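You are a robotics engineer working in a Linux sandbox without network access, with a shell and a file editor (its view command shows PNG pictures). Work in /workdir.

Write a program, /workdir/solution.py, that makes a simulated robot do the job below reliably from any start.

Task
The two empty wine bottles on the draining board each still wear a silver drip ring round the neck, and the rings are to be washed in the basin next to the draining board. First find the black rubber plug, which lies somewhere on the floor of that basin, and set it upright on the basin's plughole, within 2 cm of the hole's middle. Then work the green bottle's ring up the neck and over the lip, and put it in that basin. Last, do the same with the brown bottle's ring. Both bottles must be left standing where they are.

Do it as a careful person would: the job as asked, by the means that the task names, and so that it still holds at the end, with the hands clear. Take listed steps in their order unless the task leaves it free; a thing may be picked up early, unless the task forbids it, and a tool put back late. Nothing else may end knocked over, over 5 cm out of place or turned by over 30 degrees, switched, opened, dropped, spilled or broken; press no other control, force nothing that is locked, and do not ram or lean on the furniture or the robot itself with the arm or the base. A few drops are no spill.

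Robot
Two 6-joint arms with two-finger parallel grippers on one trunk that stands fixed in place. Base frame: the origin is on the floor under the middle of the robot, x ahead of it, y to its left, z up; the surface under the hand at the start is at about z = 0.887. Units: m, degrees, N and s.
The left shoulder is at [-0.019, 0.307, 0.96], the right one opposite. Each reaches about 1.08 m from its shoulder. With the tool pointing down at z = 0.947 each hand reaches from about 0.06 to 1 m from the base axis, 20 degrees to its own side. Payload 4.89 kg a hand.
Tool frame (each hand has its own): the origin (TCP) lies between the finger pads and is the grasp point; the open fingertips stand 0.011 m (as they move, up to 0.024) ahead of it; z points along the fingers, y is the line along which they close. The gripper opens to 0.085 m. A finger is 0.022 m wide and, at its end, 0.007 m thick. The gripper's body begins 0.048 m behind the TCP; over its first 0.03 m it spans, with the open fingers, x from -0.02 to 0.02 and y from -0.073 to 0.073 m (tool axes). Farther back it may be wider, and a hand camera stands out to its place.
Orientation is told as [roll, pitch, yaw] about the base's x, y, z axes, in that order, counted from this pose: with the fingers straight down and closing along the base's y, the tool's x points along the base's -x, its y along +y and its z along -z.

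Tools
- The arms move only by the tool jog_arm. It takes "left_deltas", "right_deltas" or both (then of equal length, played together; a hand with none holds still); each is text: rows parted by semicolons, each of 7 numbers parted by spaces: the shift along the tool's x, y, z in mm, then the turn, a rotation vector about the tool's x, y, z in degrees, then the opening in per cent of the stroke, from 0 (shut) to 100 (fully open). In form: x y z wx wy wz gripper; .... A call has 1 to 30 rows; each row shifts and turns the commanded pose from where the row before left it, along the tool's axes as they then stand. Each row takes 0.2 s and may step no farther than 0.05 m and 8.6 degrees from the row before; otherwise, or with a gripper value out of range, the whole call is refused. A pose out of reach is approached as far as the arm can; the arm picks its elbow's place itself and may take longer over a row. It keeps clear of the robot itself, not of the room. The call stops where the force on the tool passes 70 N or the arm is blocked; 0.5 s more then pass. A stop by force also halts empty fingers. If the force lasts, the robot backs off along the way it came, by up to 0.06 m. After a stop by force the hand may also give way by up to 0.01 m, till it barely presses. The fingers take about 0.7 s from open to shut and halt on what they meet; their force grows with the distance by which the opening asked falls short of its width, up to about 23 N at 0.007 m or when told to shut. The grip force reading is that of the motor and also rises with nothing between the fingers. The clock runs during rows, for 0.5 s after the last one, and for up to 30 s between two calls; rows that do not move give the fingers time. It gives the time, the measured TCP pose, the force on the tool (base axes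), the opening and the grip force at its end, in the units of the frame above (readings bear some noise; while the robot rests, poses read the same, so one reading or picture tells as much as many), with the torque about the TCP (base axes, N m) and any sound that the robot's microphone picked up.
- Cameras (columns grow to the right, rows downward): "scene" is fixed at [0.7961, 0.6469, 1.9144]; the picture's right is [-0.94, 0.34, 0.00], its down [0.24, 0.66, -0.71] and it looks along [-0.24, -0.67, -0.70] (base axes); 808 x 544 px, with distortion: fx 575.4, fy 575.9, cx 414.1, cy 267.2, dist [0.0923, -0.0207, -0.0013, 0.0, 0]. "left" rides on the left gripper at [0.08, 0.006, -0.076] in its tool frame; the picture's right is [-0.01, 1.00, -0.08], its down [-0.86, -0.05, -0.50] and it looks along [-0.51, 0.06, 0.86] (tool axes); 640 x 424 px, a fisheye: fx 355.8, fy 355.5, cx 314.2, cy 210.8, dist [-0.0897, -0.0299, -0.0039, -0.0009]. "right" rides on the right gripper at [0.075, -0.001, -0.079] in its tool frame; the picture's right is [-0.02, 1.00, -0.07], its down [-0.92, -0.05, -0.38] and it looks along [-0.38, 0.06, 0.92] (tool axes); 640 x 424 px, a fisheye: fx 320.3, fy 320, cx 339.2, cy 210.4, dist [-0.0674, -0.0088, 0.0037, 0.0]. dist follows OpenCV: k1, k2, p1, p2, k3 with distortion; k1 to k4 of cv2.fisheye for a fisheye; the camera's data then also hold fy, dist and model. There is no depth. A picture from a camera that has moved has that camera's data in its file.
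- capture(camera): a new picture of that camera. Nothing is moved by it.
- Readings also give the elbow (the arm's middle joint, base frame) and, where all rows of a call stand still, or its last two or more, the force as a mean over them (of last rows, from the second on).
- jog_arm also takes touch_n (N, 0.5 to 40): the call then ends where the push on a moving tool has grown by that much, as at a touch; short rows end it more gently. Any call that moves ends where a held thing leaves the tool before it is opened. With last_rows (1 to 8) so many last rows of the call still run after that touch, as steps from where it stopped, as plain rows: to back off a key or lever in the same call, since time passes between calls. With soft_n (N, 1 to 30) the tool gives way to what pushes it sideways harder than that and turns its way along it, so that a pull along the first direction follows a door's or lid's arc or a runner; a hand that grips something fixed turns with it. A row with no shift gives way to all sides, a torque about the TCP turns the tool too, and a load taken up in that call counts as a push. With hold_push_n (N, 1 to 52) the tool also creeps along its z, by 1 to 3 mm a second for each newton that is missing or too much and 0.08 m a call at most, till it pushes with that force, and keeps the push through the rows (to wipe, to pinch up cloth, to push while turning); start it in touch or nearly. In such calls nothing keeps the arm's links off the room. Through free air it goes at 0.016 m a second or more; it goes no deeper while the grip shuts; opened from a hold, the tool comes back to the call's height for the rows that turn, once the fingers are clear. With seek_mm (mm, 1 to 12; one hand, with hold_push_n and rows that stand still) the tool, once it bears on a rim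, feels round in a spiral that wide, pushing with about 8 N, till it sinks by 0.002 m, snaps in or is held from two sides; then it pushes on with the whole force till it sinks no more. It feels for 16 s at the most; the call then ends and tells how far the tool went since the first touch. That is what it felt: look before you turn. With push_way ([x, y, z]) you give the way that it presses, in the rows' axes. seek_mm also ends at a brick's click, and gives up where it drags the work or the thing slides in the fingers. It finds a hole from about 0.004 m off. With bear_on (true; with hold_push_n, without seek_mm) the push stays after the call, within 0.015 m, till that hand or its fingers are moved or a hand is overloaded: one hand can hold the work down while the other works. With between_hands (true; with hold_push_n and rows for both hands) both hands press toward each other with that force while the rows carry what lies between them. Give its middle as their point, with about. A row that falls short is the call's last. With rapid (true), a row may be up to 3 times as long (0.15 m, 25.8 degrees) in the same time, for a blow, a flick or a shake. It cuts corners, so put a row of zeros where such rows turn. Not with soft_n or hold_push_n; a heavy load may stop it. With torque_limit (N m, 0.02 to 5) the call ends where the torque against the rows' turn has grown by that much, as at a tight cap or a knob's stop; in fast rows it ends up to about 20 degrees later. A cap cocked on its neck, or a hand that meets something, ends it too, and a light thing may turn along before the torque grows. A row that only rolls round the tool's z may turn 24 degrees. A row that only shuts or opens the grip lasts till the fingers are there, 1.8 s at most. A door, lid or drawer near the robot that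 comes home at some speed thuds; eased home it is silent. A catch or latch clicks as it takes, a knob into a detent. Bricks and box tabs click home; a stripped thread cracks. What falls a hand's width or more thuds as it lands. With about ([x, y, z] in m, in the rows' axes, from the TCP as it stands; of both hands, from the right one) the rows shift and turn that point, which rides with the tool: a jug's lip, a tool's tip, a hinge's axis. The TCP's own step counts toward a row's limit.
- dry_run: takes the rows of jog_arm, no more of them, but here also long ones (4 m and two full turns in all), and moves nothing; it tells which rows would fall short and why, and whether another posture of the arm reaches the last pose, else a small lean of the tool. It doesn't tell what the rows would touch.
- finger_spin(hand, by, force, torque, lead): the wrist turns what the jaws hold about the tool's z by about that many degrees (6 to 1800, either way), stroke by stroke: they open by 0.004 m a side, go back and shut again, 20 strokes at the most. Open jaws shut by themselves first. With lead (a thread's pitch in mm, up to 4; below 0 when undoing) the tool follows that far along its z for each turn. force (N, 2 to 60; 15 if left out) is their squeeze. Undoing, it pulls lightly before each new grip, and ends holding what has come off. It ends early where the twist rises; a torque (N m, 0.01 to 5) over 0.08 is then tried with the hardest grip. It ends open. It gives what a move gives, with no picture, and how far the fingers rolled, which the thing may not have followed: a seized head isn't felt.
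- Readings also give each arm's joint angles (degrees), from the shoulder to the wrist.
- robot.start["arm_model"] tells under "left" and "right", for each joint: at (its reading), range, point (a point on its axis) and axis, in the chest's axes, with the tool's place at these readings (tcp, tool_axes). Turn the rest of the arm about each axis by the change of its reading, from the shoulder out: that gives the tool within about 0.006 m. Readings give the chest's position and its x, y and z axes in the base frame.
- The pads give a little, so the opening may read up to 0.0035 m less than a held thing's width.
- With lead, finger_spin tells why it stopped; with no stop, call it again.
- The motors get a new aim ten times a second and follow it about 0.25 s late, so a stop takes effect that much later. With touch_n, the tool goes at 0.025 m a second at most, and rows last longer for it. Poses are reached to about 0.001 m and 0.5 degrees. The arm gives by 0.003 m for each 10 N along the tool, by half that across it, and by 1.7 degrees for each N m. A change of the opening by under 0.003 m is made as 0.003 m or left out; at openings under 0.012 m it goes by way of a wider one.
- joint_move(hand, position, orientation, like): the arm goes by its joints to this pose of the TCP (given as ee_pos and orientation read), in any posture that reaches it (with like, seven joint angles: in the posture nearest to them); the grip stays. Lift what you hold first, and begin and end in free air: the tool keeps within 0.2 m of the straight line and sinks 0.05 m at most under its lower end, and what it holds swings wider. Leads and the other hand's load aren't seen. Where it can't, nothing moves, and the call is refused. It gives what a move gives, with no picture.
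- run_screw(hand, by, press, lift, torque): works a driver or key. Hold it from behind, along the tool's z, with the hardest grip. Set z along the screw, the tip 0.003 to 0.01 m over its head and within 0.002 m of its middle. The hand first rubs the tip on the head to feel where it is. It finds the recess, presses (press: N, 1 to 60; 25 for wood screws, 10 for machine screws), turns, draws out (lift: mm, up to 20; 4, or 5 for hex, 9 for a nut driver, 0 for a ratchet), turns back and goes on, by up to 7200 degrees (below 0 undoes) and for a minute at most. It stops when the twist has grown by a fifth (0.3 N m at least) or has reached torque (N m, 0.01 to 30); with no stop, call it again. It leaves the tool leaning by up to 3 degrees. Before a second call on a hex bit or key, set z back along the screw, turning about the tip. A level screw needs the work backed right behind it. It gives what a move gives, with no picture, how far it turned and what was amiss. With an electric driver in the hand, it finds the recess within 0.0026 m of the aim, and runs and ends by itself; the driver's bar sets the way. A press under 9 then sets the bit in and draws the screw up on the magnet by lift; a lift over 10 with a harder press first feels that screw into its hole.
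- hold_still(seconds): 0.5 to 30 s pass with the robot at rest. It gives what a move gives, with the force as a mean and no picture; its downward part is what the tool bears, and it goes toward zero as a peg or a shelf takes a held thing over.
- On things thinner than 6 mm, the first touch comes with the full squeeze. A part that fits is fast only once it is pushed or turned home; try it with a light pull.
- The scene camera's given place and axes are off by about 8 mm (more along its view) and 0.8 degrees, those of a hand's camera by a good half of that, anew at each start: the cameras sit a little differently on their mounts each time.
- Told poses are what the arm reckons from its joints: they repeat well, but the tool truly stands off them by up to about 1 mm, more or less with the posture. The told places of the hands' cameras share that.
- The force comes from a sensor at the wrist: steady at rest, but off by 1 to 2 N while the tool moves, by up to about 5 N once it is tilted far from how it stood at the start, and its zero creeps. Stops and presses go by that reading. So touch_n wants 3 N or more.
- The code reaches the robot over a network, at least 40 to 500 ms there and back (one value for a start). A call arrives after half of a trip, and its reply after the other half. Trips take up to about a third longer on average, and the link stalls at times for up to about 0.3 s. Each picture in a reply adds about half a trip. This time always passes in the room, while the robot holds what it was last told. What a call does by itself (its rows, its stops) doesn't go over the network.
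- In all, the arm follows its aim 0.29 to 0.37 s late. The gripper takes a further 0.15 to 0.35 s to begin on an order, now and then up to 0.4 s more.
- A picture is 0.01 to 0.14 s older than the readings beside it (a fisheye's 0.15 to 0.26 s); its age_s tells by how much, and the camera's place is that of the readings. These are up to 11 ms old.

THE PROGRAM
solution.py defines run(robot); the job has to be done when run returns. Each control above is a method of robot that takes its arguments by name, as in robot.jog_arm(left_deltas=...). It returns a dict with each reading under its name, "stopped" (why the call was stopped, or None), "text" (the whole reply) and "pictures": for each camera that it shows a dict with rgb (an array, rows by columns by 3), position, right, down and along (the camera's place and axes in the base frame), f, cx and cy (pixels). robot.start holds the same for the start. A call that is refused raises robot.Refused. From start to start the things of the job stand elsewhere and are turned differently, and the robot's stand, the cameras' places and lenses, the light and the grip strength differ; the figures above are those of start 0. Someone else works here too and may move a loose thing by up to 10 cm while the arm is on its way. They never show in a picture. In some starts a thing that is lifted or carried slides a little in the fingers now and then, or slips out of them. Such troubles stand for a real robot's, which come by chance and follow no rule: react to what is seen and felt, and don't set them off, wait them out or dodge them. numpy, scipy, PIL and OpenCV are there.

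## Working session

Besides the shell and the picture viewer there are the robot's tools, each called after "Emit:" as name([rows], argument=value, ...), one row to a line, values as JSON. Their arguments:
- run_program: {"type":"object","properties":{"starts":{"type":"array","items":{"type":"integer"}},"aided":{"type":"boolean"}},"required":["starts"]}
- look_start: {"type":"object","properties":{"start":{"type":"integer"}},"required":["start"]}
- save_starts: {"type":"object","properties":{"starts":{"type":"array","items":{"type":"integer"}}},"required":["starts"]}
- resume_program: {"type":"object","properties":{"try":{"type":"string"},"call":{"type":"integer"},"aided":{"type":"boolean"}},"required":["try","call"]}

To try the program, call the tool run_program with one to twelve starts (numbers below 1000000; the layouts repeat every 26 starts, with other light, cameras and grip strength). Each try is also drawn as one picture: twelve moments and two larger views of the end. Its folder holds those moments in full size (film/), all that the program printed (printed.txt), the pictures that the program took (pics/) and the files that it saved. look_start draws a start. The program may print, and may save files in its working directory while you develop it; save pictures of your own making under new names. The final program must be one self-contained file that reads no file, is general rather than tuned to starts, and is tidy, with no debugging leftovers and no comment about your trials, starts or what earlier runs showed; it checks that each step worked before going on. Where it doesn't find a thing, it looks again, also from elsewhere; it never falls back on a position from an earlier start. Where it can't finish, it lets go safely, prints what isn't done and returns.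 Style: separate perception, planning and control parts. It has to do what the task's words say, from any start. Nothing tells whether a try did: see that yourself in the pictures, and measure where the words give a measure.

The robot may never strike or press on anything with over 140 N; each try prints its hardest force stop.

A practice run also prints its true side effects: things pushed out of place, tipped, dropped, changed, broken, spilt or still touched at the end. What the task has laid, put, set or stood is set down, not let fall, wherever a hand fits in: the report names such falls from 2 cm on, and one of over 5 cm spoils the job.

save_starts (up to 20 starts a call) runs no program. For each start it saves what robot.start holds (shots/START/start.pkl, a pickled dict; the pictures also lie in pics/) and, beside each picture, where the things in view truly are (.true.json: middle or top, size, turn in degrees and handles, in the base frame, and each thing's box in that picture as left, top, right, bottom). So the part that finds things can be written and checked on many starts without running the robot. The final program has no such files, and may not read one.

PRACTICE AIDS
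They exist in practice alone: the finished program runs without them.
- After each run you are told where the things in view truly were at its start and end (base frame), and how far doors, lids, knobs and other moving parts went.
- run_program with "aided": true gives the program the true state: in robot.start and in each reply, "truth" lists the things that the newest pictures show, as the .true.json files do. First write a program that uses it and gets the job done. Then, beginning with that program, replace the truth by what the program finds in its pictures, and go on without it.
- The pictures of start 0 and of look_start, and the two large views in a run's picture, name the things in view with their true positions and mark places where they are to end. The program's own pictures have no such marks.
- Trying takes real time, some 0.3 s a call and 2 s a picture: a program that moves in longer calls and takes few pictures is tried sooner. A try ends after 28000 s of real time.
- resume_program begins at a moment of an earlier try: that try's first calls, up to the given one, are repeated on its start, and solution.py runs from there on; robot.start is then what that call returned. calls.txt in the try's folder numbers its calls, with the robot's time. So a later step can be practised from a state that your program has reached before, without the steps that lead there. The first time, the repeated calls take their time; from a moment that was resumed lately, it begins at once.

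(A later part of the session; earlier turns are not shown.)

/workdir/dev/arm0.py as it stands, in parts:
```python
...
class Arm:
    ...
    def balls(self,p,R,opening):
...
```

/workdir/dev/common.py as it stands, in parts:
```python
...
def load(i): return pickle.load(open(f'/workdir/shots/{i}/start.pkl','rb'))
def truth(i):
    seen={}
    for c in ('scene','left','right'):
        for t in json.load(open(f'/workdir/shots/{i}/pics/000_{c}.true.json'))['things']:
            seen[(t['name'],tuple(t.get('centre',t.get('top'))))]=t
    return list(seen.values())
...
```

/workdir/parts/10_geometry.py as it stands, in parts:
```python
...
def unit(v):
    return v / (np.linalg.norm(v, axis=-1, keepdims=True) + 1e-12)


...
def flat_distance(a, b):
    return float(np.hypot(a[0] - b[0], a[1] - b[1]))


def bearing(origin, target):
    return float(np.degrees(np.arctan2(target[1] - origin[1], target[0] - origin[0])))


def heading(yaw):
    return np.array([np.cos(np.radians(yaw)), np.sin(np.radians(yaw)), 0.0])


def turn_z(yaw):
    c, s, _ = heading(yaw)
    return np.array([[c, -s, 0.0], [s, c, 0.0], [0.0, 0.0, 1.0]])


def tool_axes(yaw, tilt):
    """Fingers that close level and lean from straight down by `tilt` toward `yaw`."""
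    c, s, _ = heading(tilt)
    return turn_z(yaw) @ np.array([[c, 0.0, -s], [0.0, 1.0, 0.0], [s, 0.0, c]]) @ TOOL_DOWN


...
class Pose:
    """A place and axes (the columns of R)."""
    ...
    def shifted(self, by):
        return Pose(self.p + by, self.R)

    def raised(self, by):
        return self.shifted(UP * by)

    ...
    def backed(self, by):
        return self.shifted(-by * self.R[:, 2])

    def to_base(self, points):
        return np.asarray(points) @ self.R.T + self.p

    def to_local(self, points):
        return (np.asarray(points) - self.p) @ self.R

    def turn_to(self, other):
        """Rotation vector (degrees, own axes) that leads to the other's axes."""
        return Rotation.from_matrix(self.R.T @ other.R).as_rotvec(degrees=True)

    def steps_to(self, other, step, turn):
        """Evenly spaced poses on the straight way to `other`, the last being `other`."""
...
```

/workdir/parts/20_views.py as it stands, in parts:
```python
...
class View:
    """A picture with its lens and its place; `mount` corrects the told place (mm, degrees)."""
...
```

View /workdir/pics/m.png

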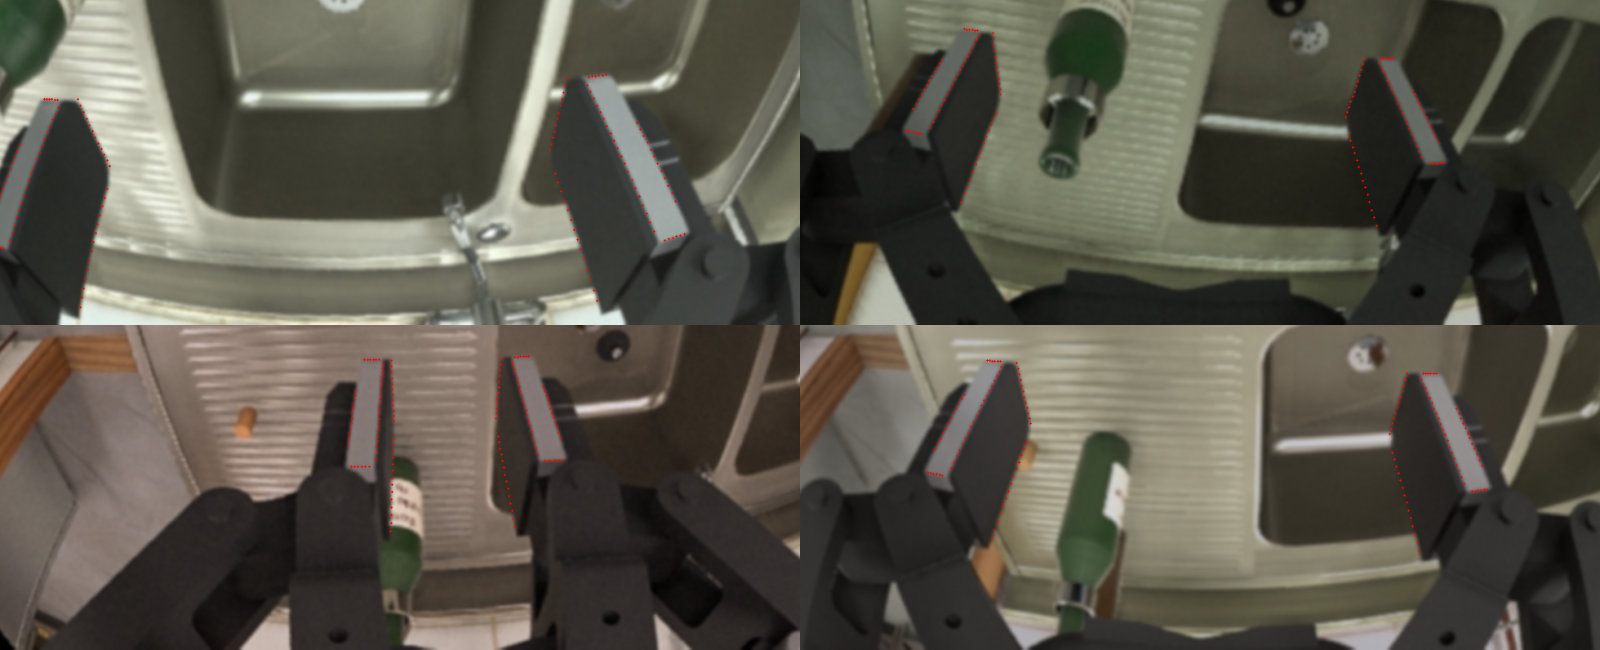

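```bash
cd /workdir; df -h . | tail -1; cat > parts/15_things.py <<'E'
# ========================================================================== things
# The sink's frame: origin in the middle of the basin at the height of its rim, x toward the
# wall, y away from the draining board. Sizes here are first guesses that perception refines.

COUNTER_Z = 0.887
BASIN_HALF = np.array([0.221, 0.198])
BASIN_CORNER = 0.06
BASIN_DEPTH = 0.24
NEXT_BASIN_Y = 0.44
COUNTER_LOW, COUNTER_HIGH = np.array([-0.305, -0.69]), np.array([0.35, 0.72])
PLUG_RADIUS, PLUG_EDGE_Z = 0.033, 0.002
KNOB_RADIUS, KNOB_Z = 0.009, 0.024
STRAINER_RADIUS = 0.036
RING_RADIUS, RING_HEIGHT = 0.022, 0.030


@dataclass
class Sink:
    frame: Pose
    half: np.ndarray = field(default_factory=BASIN_HALF.copy)
    depth: float = BASIN_DEPTH

    @property
    def rim_z(self):
        return self.frame.p[2]

    @property
    def floor_z(self):
        return self.rim_z - self.depth

    @property
    def yaw(self):
        return bearing((0, 0), self.frame.R[:, 0])

    def inset(self, points):
        """How far inside the basin's outline the points lie, seen from above."""
        d = np.abs(self.frame.to_local(points)[..., :2]) - (self.half - BASIN_CORNER)
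        return BASIN_CORNER - np.linalg.norm(np.maximum(d, 0), axis=-1) - np.minimum(d.max(axis=-1), 0)


@dataclass
class Bottle:
    colour: str
    foot: np.ndarray
    height: float = 0.292
    radius: float = 0.0375
    neck_radius: float = 0.0135
    ring_z: float = 0.232
    ring_radius: float = RING_RADIUS
    ring_height: float = RING_HEIGHT

    @property
    def top(self):
        return self.foot + UP * self.height

    @property
    def ring(self):
        return self.foot + UP * self.ring_z


E
cat > parts/40_planning.py <<'E'
# ======================================================================== planning

class Arm:
    """Kinematics of one arm, elbow up, and its shape as a set of balls."""

    def __init__(self, model, chest):
        point, axis = chest.to_base(model["point"]), np.array(model["axis"]) @ chest.R.T
        self.side = float(np.sign(axis[0][2]))
        self.base = point[0]
        self.upper, self.fore = (np.linalg.norm(np.cross(point[b] - point[a], axis[1]))
                                 for a, b in ((1, 3), (3, 4)))
        self.wrist = abs(dot(point[6] - point[5], axis[5]))
        self.hand = abs(dot(chest.to_base(model["tcp"]) - point[5], axis[6]))
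        self.upper_offset, self.fore_offset, self.wrist_offset = (
            dot(point[k] - self.base, axis[1]) for k in (1, 4, 5))
        stops = np.delete(np.array(model["range"], float), 2, axis=0)
        self.low = np.maximum(stops[:, 0] + 6, [-70, -45, 14, -25, 30, -180])
        self.high = np.minimum(stops[:, 1] - 6, [70, 110, 145, 205, 150, 180])

    def joints(self, poses):
        """Joint angles for the tool poses; a pose beyond reach gets a straight elbow."""
        p, R = np.array([pose.p for pose in poses]), np.array([pose.R for pose in poses])
        z = R[:, :, 2]
        wrist = p - self.hand * z - self.base
        away = np.maximum(np.hypot(wrist[:, 0], wrist[:, 1]), abs(self.wrist_offset))
        pan = np.arctan2(wrist[:, 1], wrist[:, 0]) - np.arcsin(self.wrist_offset / away)
        out = np.stack([np.cos(pan), np.sin(pan), 0 * pan], axis=1)
        across = np.cross(UP, out)
        link = unit(np.cross(z, across))
        r, h = dot(wrist - self.wrist * link, out), (wrist - self.wrist * link)[:, 2]
        cosine = (r * r + h * h - self.upper ** 2 - self.fore ** 2) / (2 * self.upper * self.fore)
        elbow = np.arccos(np.clip(cosine, -1, 1))
        lift = np.arctan2(r, h) - np.arctan2(self.fore * np.sin(elbow), self.upper + self.fore * np.cos(elbow))
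        pitch = np.arctan2(-link[:, 2], dot(link, out))
        swing = np.arccos(np.clip(self.side * dot(z, across), -1, 1))
        roll = self.side * np.arctan2(dot(R[:, :, 1], link), -dot(R[:, :, 0], link))
        return np.degrees(np.stack([self.side * pan, lift, elbow, lift + elbow - pitch, swing, roll], axis=1))

    def _chain(self, joints):
        """The links as (from, to, radius, number of balls), and the tool's places and axes."""
        pan, lift, bend, nod, swing, roll = np.radians(joints).T[:, :, None]
        out = np.hstack([np.cos(pan), self.side * np.sin(pan), 0 * pan])
        across = np.cross(UP, out)
        elbow = self.base + self.upper * (np.sin(lift) * out + np.cos(lift) * UP)
        end = elbow + self.fore * (np.sin(lift + bend) * out + np.cos(lift + bend) * UP)
        pitch = lift + bend - nod
        link = np.cos(pitch) * out - np.sin(pitch) * UP
        z = np.sin(swing) * np.cross(across, link) + np.cos(swing) * self.side * across
        x = -np.cos(roll) * link - self.side * np.sin(roll) * np.cross(z, link)
        upper, fore, cap = self.upper_offset * across, self.fore_offset * across, 0.025 * self.side * across
        knuckle = end + self.wrist_offset * across
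        wrist = knuckle + self.wrist * link
        tool = wrist + self.hand * z
        links = [(self.base + upper, elbow + upper, 0.058, 7), (elbow + fore, elbow + upper + cap, 0.064, 4),
                 (elbow + fore, end + fore, 0.042, 14), (end + fore - cap, knuckle, 0.042, 7),
                 (knuckle - 0.025 * link, wrist, 0.042, 6), (wrist - 0.025 * z, tool - 0.1 * z, 0.042, 7)]
        return links, tool, np.stack([x, np.cross(z, x), z], axis=2)

    def poses(self, joints):
        return [Pose(p, R) for p, R in zip(*self._chain(joints)[1:])]

    def shape(self, joints, opening, tips=True):
        """Ball middles and radii for each posture, and the gap between the hand and its own arm."""
        links, p, R = self._chain(joints)
        half = opening / 2
        finger = [(0.045, -0.075, 0.025), (0.02 + 0.7 * half, -0.048, 0.022), (half + 0.006, -0.02, 0.013)]
        if tips:
            finger += [(half + 0.003, 0.008, 0.018), (0.0, 0.012, 0.03)]
        hand = np.array([(0.088, 0, -0.092, 0.028), (-0.05, 0, -0.1, 0.028), (0, 0, -0.072, 0.026)]
                        + [(0, side * y, z, r) for side in (-1, 1) for y, z, r in finger])
        in_hand = p[:, None] + np.einsum("nij,kj->nki", R, hand[:, :3])
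        middles = np.concatenate([np.linspace(a, b, n, axis=1) for a, b, _, n in links] + [in_hand], axis=1)
        radii = np.concatenate([np.full(n, r) for _, _, r, n in links] + [hand[:, 3]])
        own_gap = np.min([rod_distance(in_hand, a[:, None], b[:, None]) - r - hand[:, 3]
                          for a, b, r, _ in (links[0], links[2])], axis=(0, 2))
        return middles, radii, own_gap


def rod_distance(points, a, b):
    a, b = np.asarray(a), np.asarray(b)
    t = np.clip(dot(points - a, b - a) / (dot(b - a, b - a) + 1e-12), 0, 1)
    return np.linalg.norm(points - a - t[..., None] * (b - a), axis=-1)


def box_distance(points, low, high):
    d = np.maximum(np.asarray(low) - points, points - np.asarray(high))
    return np.linalg.norm(np.maximum(d, 0), axis=-1) + np.minimum(d.max(axis=-1), 0)


@dataclass
class Room:
    """What an arm has to keep clear of. Boxes are in the sink's frame, rods in the base frame."""
    sink: Sink
    boxes: list
    rods: list

    FITTINGS = (((-0.31, -0.70, -1.0), (-0.28, 0.72, 0.008)),   # raised front edge
                ((0.35, -2.00, -1.0), (1.00, 2.00, 2.0)),       # wall
                ((0.25, 0.07, 0.05), (0.40, 0.32, 0.24)),       # mixer
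                ((0.30, 0.07, 0.05), (0.40, 0.32, 0.70)),       # pipes
                ((0.11, -0.04, 0.57), (0.40, 0.44, 1.30)),      # water heater
                ((0.29, -0.60, 0.48), (0.40, -0.40, 0.75)))     # socket
    SPOUT = ((0.31, 0.193, 0.06), (0.20, 0.155, 0.075), (0.125, 0.128, 0.08), (0.12, 0.128, 0.045))
    UNSEEN_BOARD = ((-0.29, -0.69, 0.0), (0.35, -0.20, 0.33))

    def distance(self, points):
        local = self.sink.frame.to_local(points)
        z, inset = local[..., 2], self.sink.inset(points)
        counter = np.where(z > 0, np.hypot(np.maximum(inset, 0), z), np.maximum(inset + 0.06 * z, z))
        gaps = [np.where(local[..., 0] < COUNTER_LOW[0], 1.0, counter)]
        gaps += [box_distance(local, *box) for box in (*self.FITTINGS, *self.boxes)]
        gaps += [rod_distance(local, a, b) - 0.018 for a, b in zip(self.SPOUT, self.SPOUT[1:])]
        gaps += [rod_distance(points, a, b) - radius for a, b, radius in self.rods]
        return np.min(gaps, axis=0)


class Planner:
    """Clear poses and paths for one arm in a room."""

    AMPLE = 0.03

    def __init__(self, arm, room):
        self.arm, self.room = arm, room

    def gaps(self, joints, opening=0.085, tips=True):
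        """For each posture the least gap to anything; -1 where the joints can't take it."""
        gaps = np.full(len(joints), -1.0)
        within = np.all((joints >= self.arm.low) & (joints <= self.arm.high), axis=1)
        if within.any():
            middles, radii, own_gap = self.arm.shape(joints[within], opening, tips)
            gaps[within] = np.minimum((self.room.distance(middles) - radii).min(axis=1), own_gap + 0.02)
        return gaps

    def pose_gaps(self, poses, shifts=((0, 0, 0),), opening=0.085, tips=True):
        """For each pose the least gap over all its shifted copies."""
        gaps = np.ones(len(poses))
        for shift in shifts:
            alive = np.flatnonzero(gaps > -0.01)
            if len(alive):
                joints = self.arm.joints([poses[k].shifted(np.asarray(shift)) for k in alive])
                gaps[alive] = np.minimum(gaps[alive], self.gaps(joints, opening, tips))
        return gaps

    def line_gap(self, start, goal, opening=0.085, tips=True):
        return self.pose_gaps(start.steps_to(goal, 0.012, 4), opening=opening, tips=tips).min()

    def route(self, start, goal, opening):
        """Tool poses along a clear path (straight, else by random trees in joint space), or None."""
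        ends = np.clip(self.arm.joints([start, goal]), self.arm.low, self.arm.high)
        end_gaps = self.gaps(ends, opening)
        travel = np.radians([0.75, 0.7, 0.45, 0.25, 0.25, 0.1])

        def way(a, b):
            return np.linalg.norm((a - b) * travel, axis=-1)

        def line(a, b):
            return np.linspace(a, b, int(way(a, b) / 0.015) + 2)

        def clear(joints):
            near_ends = [gap - 0.004 + 0.12 * way(joints, end) for gap, end in zip(end_gaps, ends)]
            return bool(np.all(self.gaps(joints, opening) >= np.minimum(0.045, np.minimum(*near_ends))))

        if clear(self.arm.joints(start.steps_to(goal, 0.012, 4))):
            return [goal]
        corners = self._grow_trees(ends, way, lambda a, b: clear(line(a, b)))
        if corners is None:
            return None
        dense = np.concatenate([line(a, b)[1:] for a, b in zip(corners, corners[1:])])
        return thinned(start, self.arm.poses(dense)[:-1] + [goal])

    def _grow_trees(self, ends, way, joinable):
        if joinable(*ends):
            return list(ends)
        dice = np.random.default_rng(0)
        low = np.maximum(ends.min(axis=0) - [20, 45, 30, 45, 25, 10], self.arm.low)
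        high = np.minimum(ends.max(axis=0) + [20, 5, 40, 45, 25, 10], self.arm.high)
        trees = [[[ends[0]]], [[ends[1]]]]
        for turn in range(1500):
            grown, other = trees[turn % 2], trees[1 - turn % 2]
            aim = dice.uniform(low, high)
            branch = min(grown, key=lambda path: way(path[-1], aim))
            tip = branch[-1] + (aim - branch[-1]) * min(1.0, dice.uniform(0.06, 0.3) / way(aim, branch[-1]))
            if not joinable(branch[-1], tip):
                continue
            grown.append(branch + [tip])
            partner = min(other, key=lambda path: way(path[-1], tip))
            if joinable(tip, partner[-1]):
                path = grown[-1] + partner[::-1]
                return self._straightened(path[::-1] if turn % 2 else path, joinable, dice)
        return None

    @staticmethod
    def _straightened(path, joinable, dice):
        for _ in range(60):
            i, j = sorted(dice.choice(len(path) - 1, 2, replace=False))
            a, b = (path[k] + dice.uniform() * (path[k + 1] - path[k]) for k in (i, j))
            if joinable(a, b):
                path = path[:i + 1] + [a, b] + path[j + 1:]
        return path

    def viewpoint(self, camera, target, distance, yaw, tilt):
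        """The clear tool pose nearest to the wish whose camera (a pose in the tool) faces the target."""
        sight = camera.R @ unit(np.array([0.0, -0.05, 1.0]))
        options = sorted(product((0, -15, 15, -30, 30, -50, 50), (0, 8, 16, 24, 34, -8, -16),
                                 (1, 0.9, 1.15, 0.8, 1.35)),
                         key=lambda o: abs(o[0]) / 30 + abs(o[1]) / 10 + abs(o[2] - 1) * 8)
        poses = []
        for turn, lean, scale in options:
            R = tool_axes(yaw + turn, tilt + lean)
            poses.append(Pose(target - R @ (camera.p + sight * distance * scale), R))
        good = np.flatnonzero(self.pose_gaps(poses) > self.AMPLE)
        return poses[good[0]] if len(good) else None

    def knob_grips(self, spot, tilt):
        """Grips on the knob of a plug that stands at `spot`, as (gap, pose), the best first."""
        poses = [Pose(spot + UP * KNOB_Z, tool_axes(yaw, tilt)).backed(KNOB_AHEAD) for yaw in range(-180, 180, 8)]
        gaps = self.pose_gaps(poses, [UP * z for z in (0, 0.02, 0.04, HOVER)], KNOB_OPENING, tips=False)
        merit = np.minimum(gaps, self.AMPLE) - 2e-5 * np.abs(self.arm.joints(poses)[:, 5])
        return [(gaps[k], poses[k]) for k in np.argsort(-merit) if gaps[k] > -0.01]

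    def plug_move(self, plug, hole):
        """(gap, pick, put): two grips of one tilt, so that the plug stays upright between them."""
        best, best_merit = None, -np.inf
        for tilt in (-20, -15, -25, -10, -30, -5, -35):
            picks, puts = self.knob_grips(plug, tilt), self.knob_grips(hole, tilt)

            def merit(gap, pick, put):
                return min(gap, self.AMPLE) - 1e-4 * abs(tilt + 15) - 3e-5 * np.linalg.norm(pick.turn_to(put))

            pairs = [(min(a[0], b[0]), a[1], b[1]) for a, b in product(picks[:8], puts[:20])]
            for gap, pick, put in sorted(pairs, key=lambda pair: -merit(*pair))[:12]:
                if merit(gap, pick, put) <= best_merit:
                    break
                gap = min(gap, self.line_gap(pick.raised(PLUG_LIFT), put.raised(PLUG_LIFT), 0.02, tips=False))
                if merit(gap, pick, put) > best_merit:
                    best, best_merit = (gap, pick, put), merit(gap, pick, put)
        return best

    def ring_grip(self, bottle):
        """(gap, yaw, tilt) of a grip from the side that can come in level and lift past the lip."""
        facing = bearing(self.arm.base, bottle.foot)
        options = list(product(facing + np.arange(-80, 81, 10), (45, 50, 55, 60, 66, 72)))
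        lift = bottle.height - bottle.ring_z + OVER_LIP
        gaps = []
        for yaw, tilt in options:
            grip = grip_on_ring(bottle, yaw, tilt)
            way = grip.steps_to(before_ring(bottle, yaw, tilt), 0.025, 5) + grip.steps_to(grip.raised(lift), 0.03, 5)
            gaps.append(self.pose_gaps([grip] + way, tips=False).min())
        merit = [min(gap, 0.045) - 5e-4 * tilt - 1e-4 * abs(yaw - facing) for gap, (yaw, tilt) in zip(gaps, options)]
        best = int(np.argmax(merit))
        return gaps[best], *options[best]

    def ring_put(self, held, wished_tilt, taken):
        """(gap, pose) with the ring, which lies at `held` in the tool, on a free part of the floor."""
        sink = self.room.sink
        spots = sink.frame.to_base([(x, y, 0.02 - sink.depth) for x in np.linspace(-0.135, 0.135, 10)
                                    for y in np.linspace(-0.115, 0.115, 9)])
        spots = [spot for spot in spots if all(flat_distance(spot, thing) > room for thing, room in taken)]
        best, best_merit = None, -np.inf
        for tilt in sorted((0, 10, 18, 25, 30, 35), key=lambda t: abs(t - wished_tilt)):
            bonus = -6e-4 * abs(tilt - wished_tilt)
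            if self.AMPLE + bonus <= best_merit:
                break
            axes = [tool_axes(yaw, tilt) for yaw in range(-180, 180, 15)]
            poses = [Pose(spot - R @ held, R) for spot in spots for R in axes]
            gaps = self.pose_gaps(poses, [UP * z for z in (-0.003, 0.03, HOVER)], RING_RELEASE, tips=False)
            merit = np.minimum(gaps, self.AMPLE) + bonus - 3e-5 * np.abs(self.arm.joints(poses)[:, 5])
            k = int(np.argmax(merit))
            if merit[k] > best_merit:
                best, best_merit = (gaps[k], poses[k]), merit[k]
        return best


KNOB_AHEAD, KNOB_OPENING, PLUG_LIFT = 0.015, 0.05, 0.016
RING_AHEAD, RING_BELOW, RING_RELEASE = 0.008, 0.003, 0.066
HOVER, OVER_LIP = 0.06, 0.045


def grip_on_ring(bottle, yaw, tilt):
    return Pose(bottle.ring + UP * RING_BELOW, tool_axes(yaw, tilt)).backed(RING_AHEAD)


def before_ring(bottle, yaw, tilt, share=1.0):
    """A pose on the way in to the ring: share 1 is the stand-off, 0 the grip."""
    return grip_on_ring(bottle, yaw, tilt).shifted(share * (0.03 * UP - 0.11 * heading(yaw)))


def thinned(start, poses):
    """The fewest of these close-set poses that still lie within one row of each other."""
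    kept = [start]
    for pose, following in zip(poses, poses[1:]):
        if np.linalg.norm(following.p - kept[-1].p) > 0.04 or np.linalg.norm(kept[-1].turn_to(following)) > 8:
            kept.append(pose)
    return kept[1:] + [poses[-1]]


E
cat > parts/50_control.py <<'E'
# ========================================================================= control

class Setback(Exception):
    """A step didn't work; the job may try it again."""


class Hand:
    """One arm's commanded pose and opening, its readings, and the calls that move it."""

    STROKE = 0.085

    def __init__(self, robot, name):
        self.robot, self.name, self.reading = robot, name, robot.start
        chest = Pose(np.array(robot.start["chest position"]), np.array(robot.start["chest axes"]).T)
        self.arm = Arm(robot.start["arm_model"][name], chest)
        self.aim, self.opening = self.pose, min(self.width, self.STROKE)

    @property
    def pose(self):
        turn = Rotation.from_euler("xyz", self.reading[self.name + "_orientation"], degrees=True)
        return Pose(np.array(self.reading[self.name + "_ee_pos"]), turn.as_matrix() @ TOOL_DOWN)

    @property
    def width(self):
        return self.reading[self.name + "_width"]

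    @property
    def force(self):
        return np.array(self.reading.get(self.name + "_mean force", self.reading[self.name + "_force"]))

    def follow(self, poses, step=0.045, rest=0, **options):
        """Go straight from pose to pose, then rest for some rows. Returns why it stopped, or None."""
        aims = [self.aim]
        for pose in poses:
            aims += aims[-1].steps_to(pose, step, 8.3)
        aims += [aims[-1]] * rest
        rows = [" ".join(f"{v:.3f}" for v in (*1000 * a.to_local(b.p), *a.turn_to(b),
                                               100 * self.opening / self.STROKE))
                for a, b in zip(aims, aims[1:])]
        for first in range(0, len(rows), 30):
            call = rows[first:first + 30]
            self.reading = self.robot.jog_arm(**{self.name + "_deltas": ";".join(call)}, **options)
            self.aim = aims[first + len(call)]
            stopped = self.reading["stopped"]
            if not stopped and np.linalg.norm(self.aim.p - self.pose.p) > 0.008:
                stopped = "fell short"
            if stopped:
                self.aim = self.pose
                return stopped
        return None

    def move(self, poses, **options):
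        stopped = self.follow(poses, **options)
        if stopped:
            raise Setback(f"the {self.name} arm stopped: {stopped}")

    def set_opening(self, opening):
        self.opening = opening
        self.follow([], rest=2)


E
cat > dev/proto_job.py <<'E'
def bottle_rods(b, neck=True):
    rods=[(b.foot, b.foot+UP*(0.72*b.height-b.radius-0.012), b.radius+0.004)]
    return rods+([(b.foot,b.top-0.012*UP,0.025)] if neck else [])
def run(robot):
    T=list(robot.start['truth'])
    H={n:Hand(robot,n) for n in ('left','right')}
    cam={}
    for n,h in H.items():
        v=View(robot.start['pictures'][n]); cam[n]=Pose(h.pose.to_local(v.pose.p),h.pose.R.T@v.pose.R)
    def cap(c,tag):
        robot.tag=tag
        r=robot.capture(camera=c)
        return r['truth']
    def get(T,n): return [t for t in T if t['name']==n]
    b=get(T,'right sink bowl')[0]
    sink=Sink(Pose(np.array([*b['centre'][:2],b['foot_top_z'][1]]),turn_z(b['yaw']+90)))
    hole=sink.frame.to_base([0,0,-0.24])
    def mk(t,T,col):
        r=min(get(T,'napkin ring'),key=lambda r:flat_distance(r['centre'],t['centre']))
        return Bottle(col,np.array([*t['centre'][:2],t['foot_top_z'][0]]),t['size'][2],t['size'][0]/2,ring_z=r['centre'][2]-t['foot_top_z'][0])
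    B=[mk(t,T,c) for t,c in zip(sorted(get(T,'empty wine bottle'),key=lambda t:-t['centre'][1]),('green','brown'))]
    def planner(n,skip=None):
        o=H['left' if n=='right' else 'right']
        links,p,R=o.arm._chain(o.arm.joints([o.pose]))
        rods=[(a[0],b[0],r) for a,b,r,_ in links]+[(p[0]-0.02*R[0,:,2],p[0]-0.08*R[0,:,2],0.09)]
        rods+=[((-0.03,0,0.8),(-0.03,0,1.7),0.06),((0.03,-0.5,0.7),(0.03,0.5,0.7),0.14)]
        for b in B: rods+=bottle_rods(b) if b is not skip else [(b.foot,b.foot+UP*0.4*b.height,b.radius)]
        return Planner(H[n].arm,Room(sink,[],rods))
    def go(n,pose,skip=None):
        path=planner(n,skip).route(H[n].aim,pose,max(H[n].width,H[n].opening))
        s=H[n].follow(path)
        if s: print('STOP',s)
    def view(n,target,d,yaw,tilt,tag):
        pose=planner(n).viewpoint(cam[n],target,d,yaw,tilt)
        go(n,pose); return cap(n,tag)
    park={'left':Pose(np.array([0.36,0.38,1.25]),tool_axes(0,10)),'right':Pose(np.array([0.36,-0.38,1.33]),tool_axes(0,25))}
    board=sink.frame.to_base([0,-0.44,0.13])
    view('right',board,0.56,sink.yaw-20,25,'board');view('right',board,0.56,sink.yaw+15,25,'board')
    view('left',sink.frame.p,0.36,sink.yaw,-8,'basin')
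    T2=view('left',hole,0.33,sink.yaw-30,-20,'floor')
    print('spout',get(T2,'mixer spout'))
    for attempt in range(4):
        plug=get(T2,'sink plug')[0];plug=np.array([*plug['centre'][:2],sink.floor_z])
        if flat_distance(plug,hole)<0.008: break
        gap,pick,put=planner('left').plug_move(plug,hole);h=H['left']
        print('plug gap',gap,h.arm.joints([pick,put]).round())
        h.opening=KNOB_OPENING
        go('left',pick.raised(HOVER));T2=cap('left','hover')
        if flat_distance(get(T2,'sink plug')[0]['centre'],plug)>0.004: print('PLUG MOVED at hover');continue
        print(h.follow([pick],step=0.005,touch_n=5),h.force);T2=cap('left','atplug');cap('scene','atplug')
        if flat_distance(get(T2,'sink plug')[0]['centre'],plug)>0.004: print('PLUG MOVED at grip');h.follow([pick.raised(HOVER)]);continue
        h.set_opening(0);print('closed',h.width,h.force)
        print(h.follow([pick.raised(PLUG_LIFT)],step=0.008,rest=2),h.width,h.force)
        print(h.follow([put.raised(PLUG_LIFT)],step=0.02),h.width,h.force);print(get(cap('left','held'),'sink plug'))
        print(h.follow([put.raised(-0.006)],step=0.0015,touch_n=4),h.width,h.force,h.pose.p-put.p)
        h.set_opening(KNOB_OPENING);h.follow([put.raised(HOVER)],step=0.02);T2=cap('left','plugged')
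    H['left'].opening=0.085
    go('left',park['left'])
    h=H['right']
    for k in range(2):
        for attempt in range(3):
            b=B[k]
            def moved(T):
                c=[t for t in get(T,'empty wine bottle') if flat_distance(t['centre'],B[1-k].foot)>0.03]
                if c and flat_distance(c[0]['centre'],b.foot)>0.003:
                    print('BOTTLE MOVED',robot.tag,c[0]);b.foot[:2]=c[0]['centre'][:2];return True
            gap,yaw,tilt=planner('right',b).ring_grip(b);print('ring gap',gap,yaw,tilt)
            h.opening=0.085
            if moved(view('right',b.ring-0.03*UP,0.28,yaw-35,42,'side%d'%k)): continue
            go('right',before_ring(b,yaw,tilt))
            if moved(cap('right','front%d'%k)): continue
            h.follow([before_ring(b,yaw,tilt,0.4)],step=0.02)
            if moved(cap('right','near%d'%k)): continue
            grip=grip_on_ring(b,yaw,tilt)
            h.follow([grip],step=0.012,rest=4);print('at ring',h.force,(h.pose.p-grip.p).round(4))
            if moved(cap('right','atring%d'%k)): continue
            break
        h.set_opening(0.056);h.set_opening(0);h.follow([],rest=4);print('closed',h.width,h.force,h.reading['right_grip_force'])
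        def show(tag):
            T=cap('right',tag);print('   ',[(t['name'][:6],(np.array(t['centre'])-b.foot).round(3).tolist(),t['tilt']) for t in T if t['name'] in('napkin ring','empty wine bottle') and flat_distance(t['centre'],b.foot)<0.06])
        lift=b.height-b.ring_z
        for z in (lift-0.03,lift-0.012,lift+OVER_LIP):
            print('lift',round(z,3),h.follow([grip.raised(z)],step=0.004,rest=4,touch_n=3),h.width,h.force);show('lift%d'%k)
        taken=[(hole,0.095)]+[(t['centre'],0.08) for t in ([] if k==0 else [dict(centre=first)])]
        held=grip.to_local(b.ring)
        gap,put=planner('right').ring_put(held,tilt,taken);first=put.to_base(held)
        print('put gap',gap,sink.frame.to_local(first).round(3),h.arm.joints([put]).round(),np.degrees(np.arccos(-put.R[2,2])))
        go('right',put.raised(HOVER));cap('right','overfloor%d'%k);print(h.width)
        h.follow([put.raised(0.015)],step=0.015)
        print(h.follow([put.raised(-0.012)],step=0.0015,touch_n=3.5),h.width,h.force,h.pose.p-put.p);cap('scene','put%d'%k)
        h.set_opening(RING_RELEASE);h.follow([put.raised(HOVER)],step=0.015);print(get(cap('right','released%d'%k),'napkin ring'))
    h.opening=0.085
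    view('right',hole,0.45,bearing(h.arm.base,hole),-10,'final')
    go('right',park['right']);cap('scene','end')
E
cat > dev/footer.py <<'E'


_run = run
def run(robot):
    import pickle
    class Spy:
        start=robot.start; Refused=robot.Refused; tag=''
        def __getattr__(self,name):
            def call(**k):
                r=getattr(robot,name)(**k)
                log.append((name,self.tag,k,{a:b for a,b in r.items() if a!='pictures'}))
                return r
            return call
    log=[('start','start',{},{a:b for a,b in robot.start.items() if a!='pictures'})]
    try: _run(Spy())
    finally: pickle.dump(log,open('log.pkl','wb'))
E
cat parts/10* parts/15* parts/20* parts/40* parts/50* dev/proto_job.py dev/footer.py > solution.py
cat > dev/fake.py <<'E'
import sys,time; sys.path.insert(0,'/workdir')
import solution as S, numpy as np
from common import load,truth
from scipy.spatial.transform import Rotation
class Fake:
    Refused=KeyError
    def __init__(s,i):
        s.start=load(i);s.start['truth']=truth(i);s.r=dict(s.start);s.rows=0
        s.P={n:S.Pose(np.array(s.r[n+'_ee_pos']),Rotation.from_euler('xyz',s.r[n+'_orientation'],degrees=True).as_matrix()@S.TOOL_DOWN) for n in('left','right')}
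    def capture(s,camera):
        if s.tag=='plugged':
            T=s.start['truth'];[t for t in T if t['name']=='sink plug'][0]['centre']=[t for t in T if 'plughole' in t['name']][0]['top']
        return s.start
    def jog_arm(s,left_deltas=None,right_deltas=None,**k):
        n='left' if left_deltas else 'right';P=s.P[n]
        for row in (left_deltas or right_deltas).split(';'):
            v=np.array(row.split(),float);s.rows+=1
            assert np.linalg.norm(v[:3])<=50 and np.linalg.norm(v[3:6])<=8.6
            P=S.Pose(P.to_base(v[:3]/1000),P.R@Rotation.from_rotvec(v[3:6],degrees=True).as_matrix())
        s.P[n]=P;s.r=dict(s.r);s.r[n+'_ee_pos']=P.p;s.r[n+'_orientation']=Rotation.from_matrix(P.R@S.TOOL_DOWN).as_euler('xyz',degrees=True);s.r[n+'_width']=max(0.02,v[6]*0.00085)
        return s.r
S.print=lambda *a: print('   ',*[str(x).replace('\n','') for x in a]) if 'gap' in str(a[0]) else None
for i in map(int,sys.argv[1:]):
    f=Fake(i);t=time.time()
    try: S._run(f)
    except Exception as e: print('ERR',repr(e),f.tag)
    print(i,f.rows,round(time.time()-t,1))
E
cd dev; python3 fake.py 0 1 2 4 5 6 11 12 13 15
```

```text
/dev/vda        252G  1.5G   80G   2% /
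    plug gap 0.030375141576084584 [[ 31.  62.  60. 104.  97. -20.] [ 24.  74.  37.  93.  99. -27.]]
    ring gap 0.06401099438874208 22.84570749845098 45
    put gap 0.022499710433458633 [-0.135  0.029 -0.22 ] [[ 34.  66.  55.  98. 101. 156.]] 25.000000000000004
ERR TypeError("'NoneType' object is not iterable") lift0
0 176 8.4
    plug gap 0.031131290519907186 [[ 17.  70.  47.  96. 104. -33.] [ 20.  83.  19.  80. 103. -30.]]
    ring gap 0.06466759938791361 11.185376627812957 45
    put gap 0.03451789677972981 [-0.045 -0.086 -0.22 ] [[ 29.  79.  33.  93. 120. 125.]] 35.0
    ring gap 0.054907528549999855 11.12850787231803 45
    put gap 0.03507170434362413 [-0.105 -0.029 -0.22 ] [[ 33.  81.  26.  79. 113. 144.]] 35.0
1 405 2.4
    plug gap 0.0321885488340237 [[ 14.  59.  66. 110.  89.   2.] [ 10.  63.  57. 105.  91.  -2.]]
    ring gap 0.06246701489365513 17.925696864888334 45
    put gap 0.0348916495021041 [-0.135 -0.057 -0.22 ] [[ 35.  79.  26.  77. 102. 158.]] 29.999999999999993
    ring gap 0.05305915633278282 52.515486981809275 45
    put gap 0.0319072494177769 [-0.135  0.057 -0.22 ] [[  35.   78.   28.   91.   80. -146.]] 18.000000000000007
2 398 1.9
    plug gap 0.02363265474167673 [[ 16.  65.  62. 107. 120. -55.] [ 20.  76.  34.  79. 107. -27.]]
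    ring gap 0.0692951915008897 -4.782166941549754 45
    put gap 0.03682475978492832 [-0.045 -0.086 -0.22 ] [[ 34.  74.  43.  95. 119. 129.]] 35.0
    ring gap 0.0475597934545478 49.49252882057795 45
    put gap 0.03627973915906794 [-0.105 -0.029 -0.22 ] [[ 37.  77.  35.  82. 111. 148.]] 35.0
4 416 2.6
    plug gap 0.03646708140586064 [[ 24.  70.  48. 112. 114. -75.] [ 29.  67.  54. 112. 114. -69.]]
    ring gap 0.06567504517667672 7.027492489971056 45
    put gap 0.03308131596147824 [ 0.105 -0.    -0.22 ] [[ 28.  74.  53. 147. 119.  53.]] 35.0
    ring gap 0.03486359136658536 44.784422719802805 55
    put gap 0.029620586234262468 [ 0.075 -0.086 -0.22 ] [[ 25.  74.  45. 112. 124. 102.]] 35.0
5 396 2.5
    plug gap 0.012854255928720838 [[ 19.  75.  33.  91. 101. -31.] [ 27.  81.  20.  83.  98. -24.]]
    ring gap 0.06615617443881538 7.353655850232282 45
    put gap 0.032741935126764286 [ 0.105  0.058 -0.22 ] [[ 26.  73.  57. 157. 112.  35.]] 35.0
    ring gap 0.052406251031075955 40.401901741521755 45
    put gap 0.04177046401155151 [ 0.105 -0.029 -0.22 ] [[ 24.  74.  46. 125. 125.  83.]] 35.0
6 403 2.9
    plug gap 0.013600863149234192 [[  5.  52.  85. 114. 100. -21.] [ 15.  58.  70. 105.  99. -19.]]
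    ring gap 0.06426131375434363 18.89121956062293 45
    put gap 0.0385982707269669 [-0.045 -0.086 -0.22 ] [[ 38.  71.  48.  95. 117. 134.]] 35.0
    ring gap 0.05339841509602466 28.34927177252678 45
    put gap 0.03690168772183128 [-0.135  0.086 -0.22 ] [[  38.   80.   28.   79.   69. -147.]] 35.0
11 395 2.6
    plug gap 0.034410146424598546 [[ 22.  61.  64. 110.  90.   2.] [ 15.  62.  62. 109.  91.  -4.]]
    ring gap 0.06641047085444512 5.621035629364834 45
    put gap 0.03683122539355132 [-0.045 -0.086 -0.22 ] [[ 33.  72.  46.  97. 119. 129.]] 35.0
    ring gap 0.05343191470909677 6.543754054433928 45
    put gap 0.03626371290034006 [-0.105 -0.029 -0.22 ] [[ 37.  74.  39.  84. 111. 147.]] 35.0
12 406 2.7
    plug gap 0.03133302727512082 [[ 22.  55.  78. 116. 102. -36.] [ 22.  68.  48. 101. 102. -36.]]
    ring gap 0.06024087407904967 12.310873599709895 45
    put gap 0.03610181787569069 [-0.045 -0.086 -0.22 ] [[ 30.  68.  55. 103. 120. 125.]] 35.0
    ring gap 0.052611598323520706 42.66574107260758 45
    put gap 0.03336367337723039 [-0.135  0.086 -0.22 ] [[  28.   72.   44.   89.   67. -142.]] 35.0
13 395 2.8
    plug gap 0.011541783699570818 [[ 16.  73.  46. 109. 124. -72.] [ 22.  85.  15.  71. 111. -32.]]
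    ring gap 0.06480221035225625 12.030677624026152 45
    put gap 0.03648862610074304 [-0.045 -0.086 -0.22 ] [[ 31.  75.  40.  95. 119. 126.]] 35.0
    ring gap 0.05522010048853331 -0.8803996878899041 45
    put gap 0.037194385264495054 [-0.105 -0.029 -0.22 ] [[ 35.  78.  32.  82. 112. 145.]] 35.0
15 421 2.9
```

```bash
cd /workdir; python3 - <<'E'
s=open('parts/40_planning.py').read()
s=s.replace('''    def route(self, start, goal, opening):
        """Tool poses along a clear path (straight, else by random trees in joint space), or None."""
''','''    def route(self, start, goal, opening):
        """Tool poses along a clear path, with as wide a berth as can be had; or None."""
        for widening, berth, patience in ((0.12, 0.045, 300), (0.04, 0.03, 600), (0.01, 0.02, 2000)):
            path = self._route(start, goal, opening, widening, berth, patience)
            if path:
                return path
        return None

    def _route(self, start, goal, opening, widening, berth, patience):
        """Straight, else by random trees in joint space; the gap widens from the ends to `berth`."""
''')
s=s.replace("gap - 0.004 + 0.12 * way","gap - 0.004 + widening * way").replace("np.minimum(0.045, np.minimum(*near_ends))","np.minimum(berth, np.minimum(*near_ends))")
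s=s.replace("clear(line(a, b)))","clear(line(a, b)), patience)").replace("way, joinable):","way, joinable, patience):").replace("range(1500)","range(patience)")
open('parts/40_planning.py','w').write(s)
E
cat parts/10* parts/15* parts/20* parts/40* parts/50* dev/proto_job.py dev/footer.py > solution.py; cd dev; python3 fake.py 0 3 7 8 9 10 14 | grep -v gap
```

```text
0 428 6.3
3 404 2.6
7 403 2.4
8 403 2.5
9 402 2.7
10 410 2.3
14 406 2.5
```

Emit:
run_program(starts=[1,13], aided=true)

```text
start 1: the program ran to its end; ended at 127 s after 76 calls; force stops 0; side effects: none; picture: runs/004_start1/film.png
truly, at the start (base frame, m): sink plug middle [0.76, 0.134, 0.652], turned -96.0 degrees; right sink bowl plughole top [0.793, 0.075, 0.637], turned -84.0 degrees; napkin ring middle [0.768, -0.28, 1.117], turned 153.0 degrees; right sink bowl middle [0.793, 0.075, 0.751], turned -84.0 degrees; napkin ring middle [0.923, -0.403, 1.117], turned 103.0 degrees; empty wine bottle middle [0.768, -0.28, 1.029], turned 153.0 degrees; empty wine bottle middle [0.923, -0.403, 1.029], turned 103.0 degrees
truly, at the end (base frame, m): sink plug middle [0.792, 0.075, 0.659], turned -96.0 degrees; right sink bowl plughole top [0.793, 0.075, 0.637], turned -84.0 degrees; napkin ring middle [0.76, -0.008, 0.653], turned 47.0 degrees; right sink bowl middle [0.793, 0.075, 0.751], turned -84.0 degrees; napkin ring middle [0.692, 0.037, 0.653], turned -2.0 degrees; empty wine bottle middle [0.768, -0.28, 1.029], turned 153.0 degrees; empty wine bottle middle [0.923, -0.403, 1.029], turned 103.0 degrees
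truly, parts that move: mixer spout turns from -45 (shut) to 45 (open) degrees: 19 at the start, 19 to 19 on the way, 19 at the end; mixer lever turns from 0 (shut) to 28 (open) degrees: -0 at the start, -0 to -0 on the way, -0 at the end; mixer head turns from -60 (shut) to 60 (open) degrees: -60 at the start, -60 to -60 on the way, -60 at the end; extractor switch turns from -10 (shut) to 10 (open) degrees: -10 at the start, -10 to -10 on the way, -10 at the end
 0.066, 0.029], 'yaw': -96.0, 'tilt': 0, 'foot_top_z': [0.654, 0.683]}]
stopped in row 9 (left hand): the force on the tool changed by as much as was asked; the commanded pose now lies on the row's line, as far along as the tool got 0.0199 [ 1.1 -0.3  0.3] [-0.00020285 -0.00010458  0.00720538]
ring gap 0.06466759938791361 11.185376627812957 45
at ring [-0.19 -0.33 -0.78] [ 0.0003 -0.0001  0.001 ]
closed 0.0496 [-0.74  0.39 -0.86] 34.7
lift 0.034 None 0.0496 [ 0.62 -0.29 -1.23]
    [('napkin', [0.001, 0.0, 0.274], 0), ('empty ', [0.0, 0.0, 0.152], 0)]
lift 0.052 None 0.0496 [ 0.93 -0.17 -1.22]
    [('napkin', [0.001, 0.0, 0.292], 0), ('empty ', [0.0, 0.0, 0.152], 0)]
lift 0.109 None 0.0496 [ 0.07 -0.72 -1.76]
    [('napkin', [0.001, 0.0, 0.349], 0), ('empty ', [0.0, 0.0, 0.152], 0)]
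put gap 0.03451789677972981 [-0.045 -0.086 -0.22 ] [[ 29.  79.  33.  93. 120. 125.]] 35.0
0.0487
stopped in row 14 (right hand): the force on the tool changed by as much as was asked; the commanded pose now lies on the row's line, as far along as the tool got 0.0487 [ 0.1 -2.   1.2] [0.00153791 0.00131363 0.00139236]
[{'name': 'napkin ring', 'centre': [0.76, -0.008, 0.653], 'size': [0.05, 0.043, 0.031], 'yaw': 47.0, 'tilt': 0, 'foot_top_z': [0.637, 0.668]}, {'name': 'napkin ring', 'centre': [0.923, -0.403, 1.117], 'size': [0.05, 0.043, 0.031], 'yaw': 103.0, 'tilt': 0, 'foot_top_z': [1.101, 1.132]}]
ring gap 0.054907528549999855 11.12850787231803 45
at ring [-0.24 -0.87 -0.33] [ 0.0006 -0.     -0.0004]
closed 0.0504 [-0.63 -1.11 -0.25] 34.8
lift 0.034 None 0.0504 [-0.28 -0.15 -0.89]
    [('napkin', [0.001, 0.0, 0.274], 0), ('empty ', [0.0, 0.0, 0.152], 0)]
lift 0.052 None 0.05 [ 0.49 -0.59 -1.65]
    [('napkin', [0.001, 0.0, 0.291], 0), ('empty ', [0.0, 0.0, 0.152], 0)]
lift 0.109 None 0.05 [ 0.64 -0.59 -0.89]
    [('napkin', [0.001, 0.0, 0.349], 0), ('empty ', [0.0, 0.0, 0.152], 0)]
put gap 0.03507170434362413 [-0.105 -0.029 -0.22 ] [[ 33.  81.  26.  79. 113. 144.]] 35.0
0.0491
stopped in row 14 (right hand): the force on the tool changed by as much as was asked; the commanded pose now lies on the row's line, as far along as the tool got 0.0491 [ 0.7 -1.1  1.1] [ 0.00036682 -0.00036107 -0.00060764]
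[{'name': 'napkin ring', 'centre': [0.76, -0.008, 0.653], 'size': [0.05, 0.043, 0.031], 'yaw': 47.0, 'tilt': 0, 'foot_top_z': [0.637, 0.668]}, {'name': 'napkin ring', 'centre': [0.692, 0.037, 0.653], 'size': [0.05, 0.043, 0.031], 'yaw': -2.0, 'tilt': 0, 'foot_top_z': [0.637, 0.668]}]

start 13: the program ran to its end; ended at 120 s after 76 calls; force stops 0; side effects: none; picture: runs/004_start13/film.png
truly, at the start (base frame, m): sink plug middle [0.644, 0.096, 0.662], turned -134.0 degrees; right sink bowl plughole top [0.742, 0.051, 0.647], turned -89.0 degrees; napkin ring middle [0.719, -0.276, 1.127], turned -31.0 degrees; right sink bowl middle [0.742, 0.051, 0.761], turned -89.0 degrees; napkin ring middle [0.79, -0.386, 1.127], turned -160.0 degrees; empty wine bottle middle [0.72, -0.276, 1.033], turned 148.0 degrees; empty wine bottle middle [0.79, -0.386, 1.033], turned -177.0 degrees; wine cork middle [0.535, -0.479, 0.908], turned -39.0 degrees
truly, at the end (base frame, m): sink plug middle [0.742, 0.051, 0.669], turned -134.0 degrees; right sink bowl plughole top [0.742, 0.051, 0.647], turned -89.0 degrees; napkin ring middle [0.703, -0.03, 0.663], turned -135.0 degrees; right sink bowl middle [0.742, 0.051, 0.761], turned -89.0 degrees; napkin ring middle [0.609, 0.135, 0.663], turned -33.0 degrees; empty wine bottle middle [0.72, -0.276, 1.033], turned 148.0 degrees; empty wine bottle middle [0.79, -0.386, 1.033], turned -177.0 degrees
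truly, parts that move: mixer spout turns from -45 (shut) to 45 (open) degrees: 19 at the start, 19 to 19 on the way, 19 at the end; mixer lever turns from 0 (shut) to 28 (open) degrees: -0 at the start, -0 to -0 on the way, -0 at the end; mixer head turns from -60 (shut) to 60 (open) degrees: -60 at the start, -60 to -60 on the way, -60 at the end; extractor switch turns from -10 (shut) to 10 (open) degrees: -10 at the start, -10 to -10 on the way, -10 at the end
.59 -0.25]
None 0.02 [ 0.3  -0.33 -1.41]
None 0.02 [ 0.3 -0.4 -1.1]
[{'name': 'sink plug', 'centre': [0.742, 0.051, 0.677], 'size': [0.066, 0.066, 0.029], 'yaw': -134.0, 'tilt': 0, 'foot_top_z': [0.663, 0.692]}]
stopped in row 9 (left hand): the force on the tool changed by as much as was asked; the commanded pose now lies on the row's line, as far along as the tool got 0.02 [ 1.  -0.6 -1.1] [-0.00046515 -0.00045703  0.00760461]
ring gap 0.06024087407904967 12.310873599709895 45
at ring [ 2.58  2.28 -0.75] [ 0.0015 -0.0003  0.0014]
closed 0.0423 [ 2.55  2.16 -0.59] 28.0
lift 0.022 None 0.0423 [ 2.15  2.79 -1.23]
    [('napkin', [0.0, 0.0, 0.263], 1), ('empty ', [0.0, 0.0, 0.146], 0)]
lift 0.04 None 0.0423 [ 2.68  2.26 -1.69]
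    [('napkin', [0.0, 0.0, 0.28], 1), ('empty ', [0.0, 0.0, 0.146], 0)]
lift 0.097 None 0.0423 [ 2.47  1.68 -1.6 ]
    [('napkin', [0.0, -0.001, 0.338], 1), ('empty ', [0.0, 0.0, 0.146], 0)]
put gap 0.03610181787569069 [-0.045 -0.086 -0.22 ] [[ 30.  68.  55. 103. 120. 125.]] 35.0
0.042
stopped in row 15 (right hand): the force on the tool changed by as much as was asked; the commanded pose now lies on the row's line, as far along as the tool got 0.042 [-0.8  2.   0.7] [ 0.00428788  0.00025456 -0.00050764]
[{'name': 'napkin ring', 'centre': [0.703, -0.03, 0.663], 'size': [0.044, 0.038, 0.031], 'yaw': -135.0, 'tilt': 0, 'foot_top_z': [0.647, 0.679]}, {'name': 'napkin ring', 'centre': [0.79, -0.386, 1.127], 'size': [0.044, 0.038, 0.031], 'yaw': -160.0, 'tilt': 0, 'foot_top_z': [1.112, 1.143]}]
ring gap 0.052611598323520706 42.66574107260758 45
at ring [ 3.36  0.88 -0.78] [ 0.0011 -0.0002  0.    ]
closed 0.0432 [ 3.27  1.   -0.54] 27.8
lift 0.022 None 0.0432 [ 2.31  1.36 -1.6 ]
    [('napkin', [0.0, 0.0, 0.262], 0), ('empty ', [0.0, 0.0, 0.146], 0)]
lift 0.04 None 0.0432 [ 2.37  0.83 -1.59]
    [('napkin', [0.0, 0.0, 0.28], 0), ('empty ', [0.0, 0.0, 0.146], 0)]
lift 0.097 None 0.0432 [ 2.47  0.97 -1.58]
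    [('napkin', [0.0, 0.0, 0.337], 0), ('empty ', [0.0, 0.0, 0.146], 0)]
put gap 0.03336367337723039 [-0.135  0.086 -0.22 ] [[  28.   72.   44.   89.   67. -142.]] 35.0
0.0432
stopped in row 15 (right hand): the force on the tool changed by as much as was asked; the commanded pose now lies on the row's line, as far along as the tool got 0.0432 [-0.9 -1.2  0.9] [-0.00024436 -0.000128   -0.00190764]
[{'name': 'napkin ring', 'centre': [0.609, 0.135, 0.663], 'size': [0.044, 0.038, 0.031], 'yaw': -33.0, 'tilt': 0, 'foot_top_z': [0.647, 0.679]}]
```

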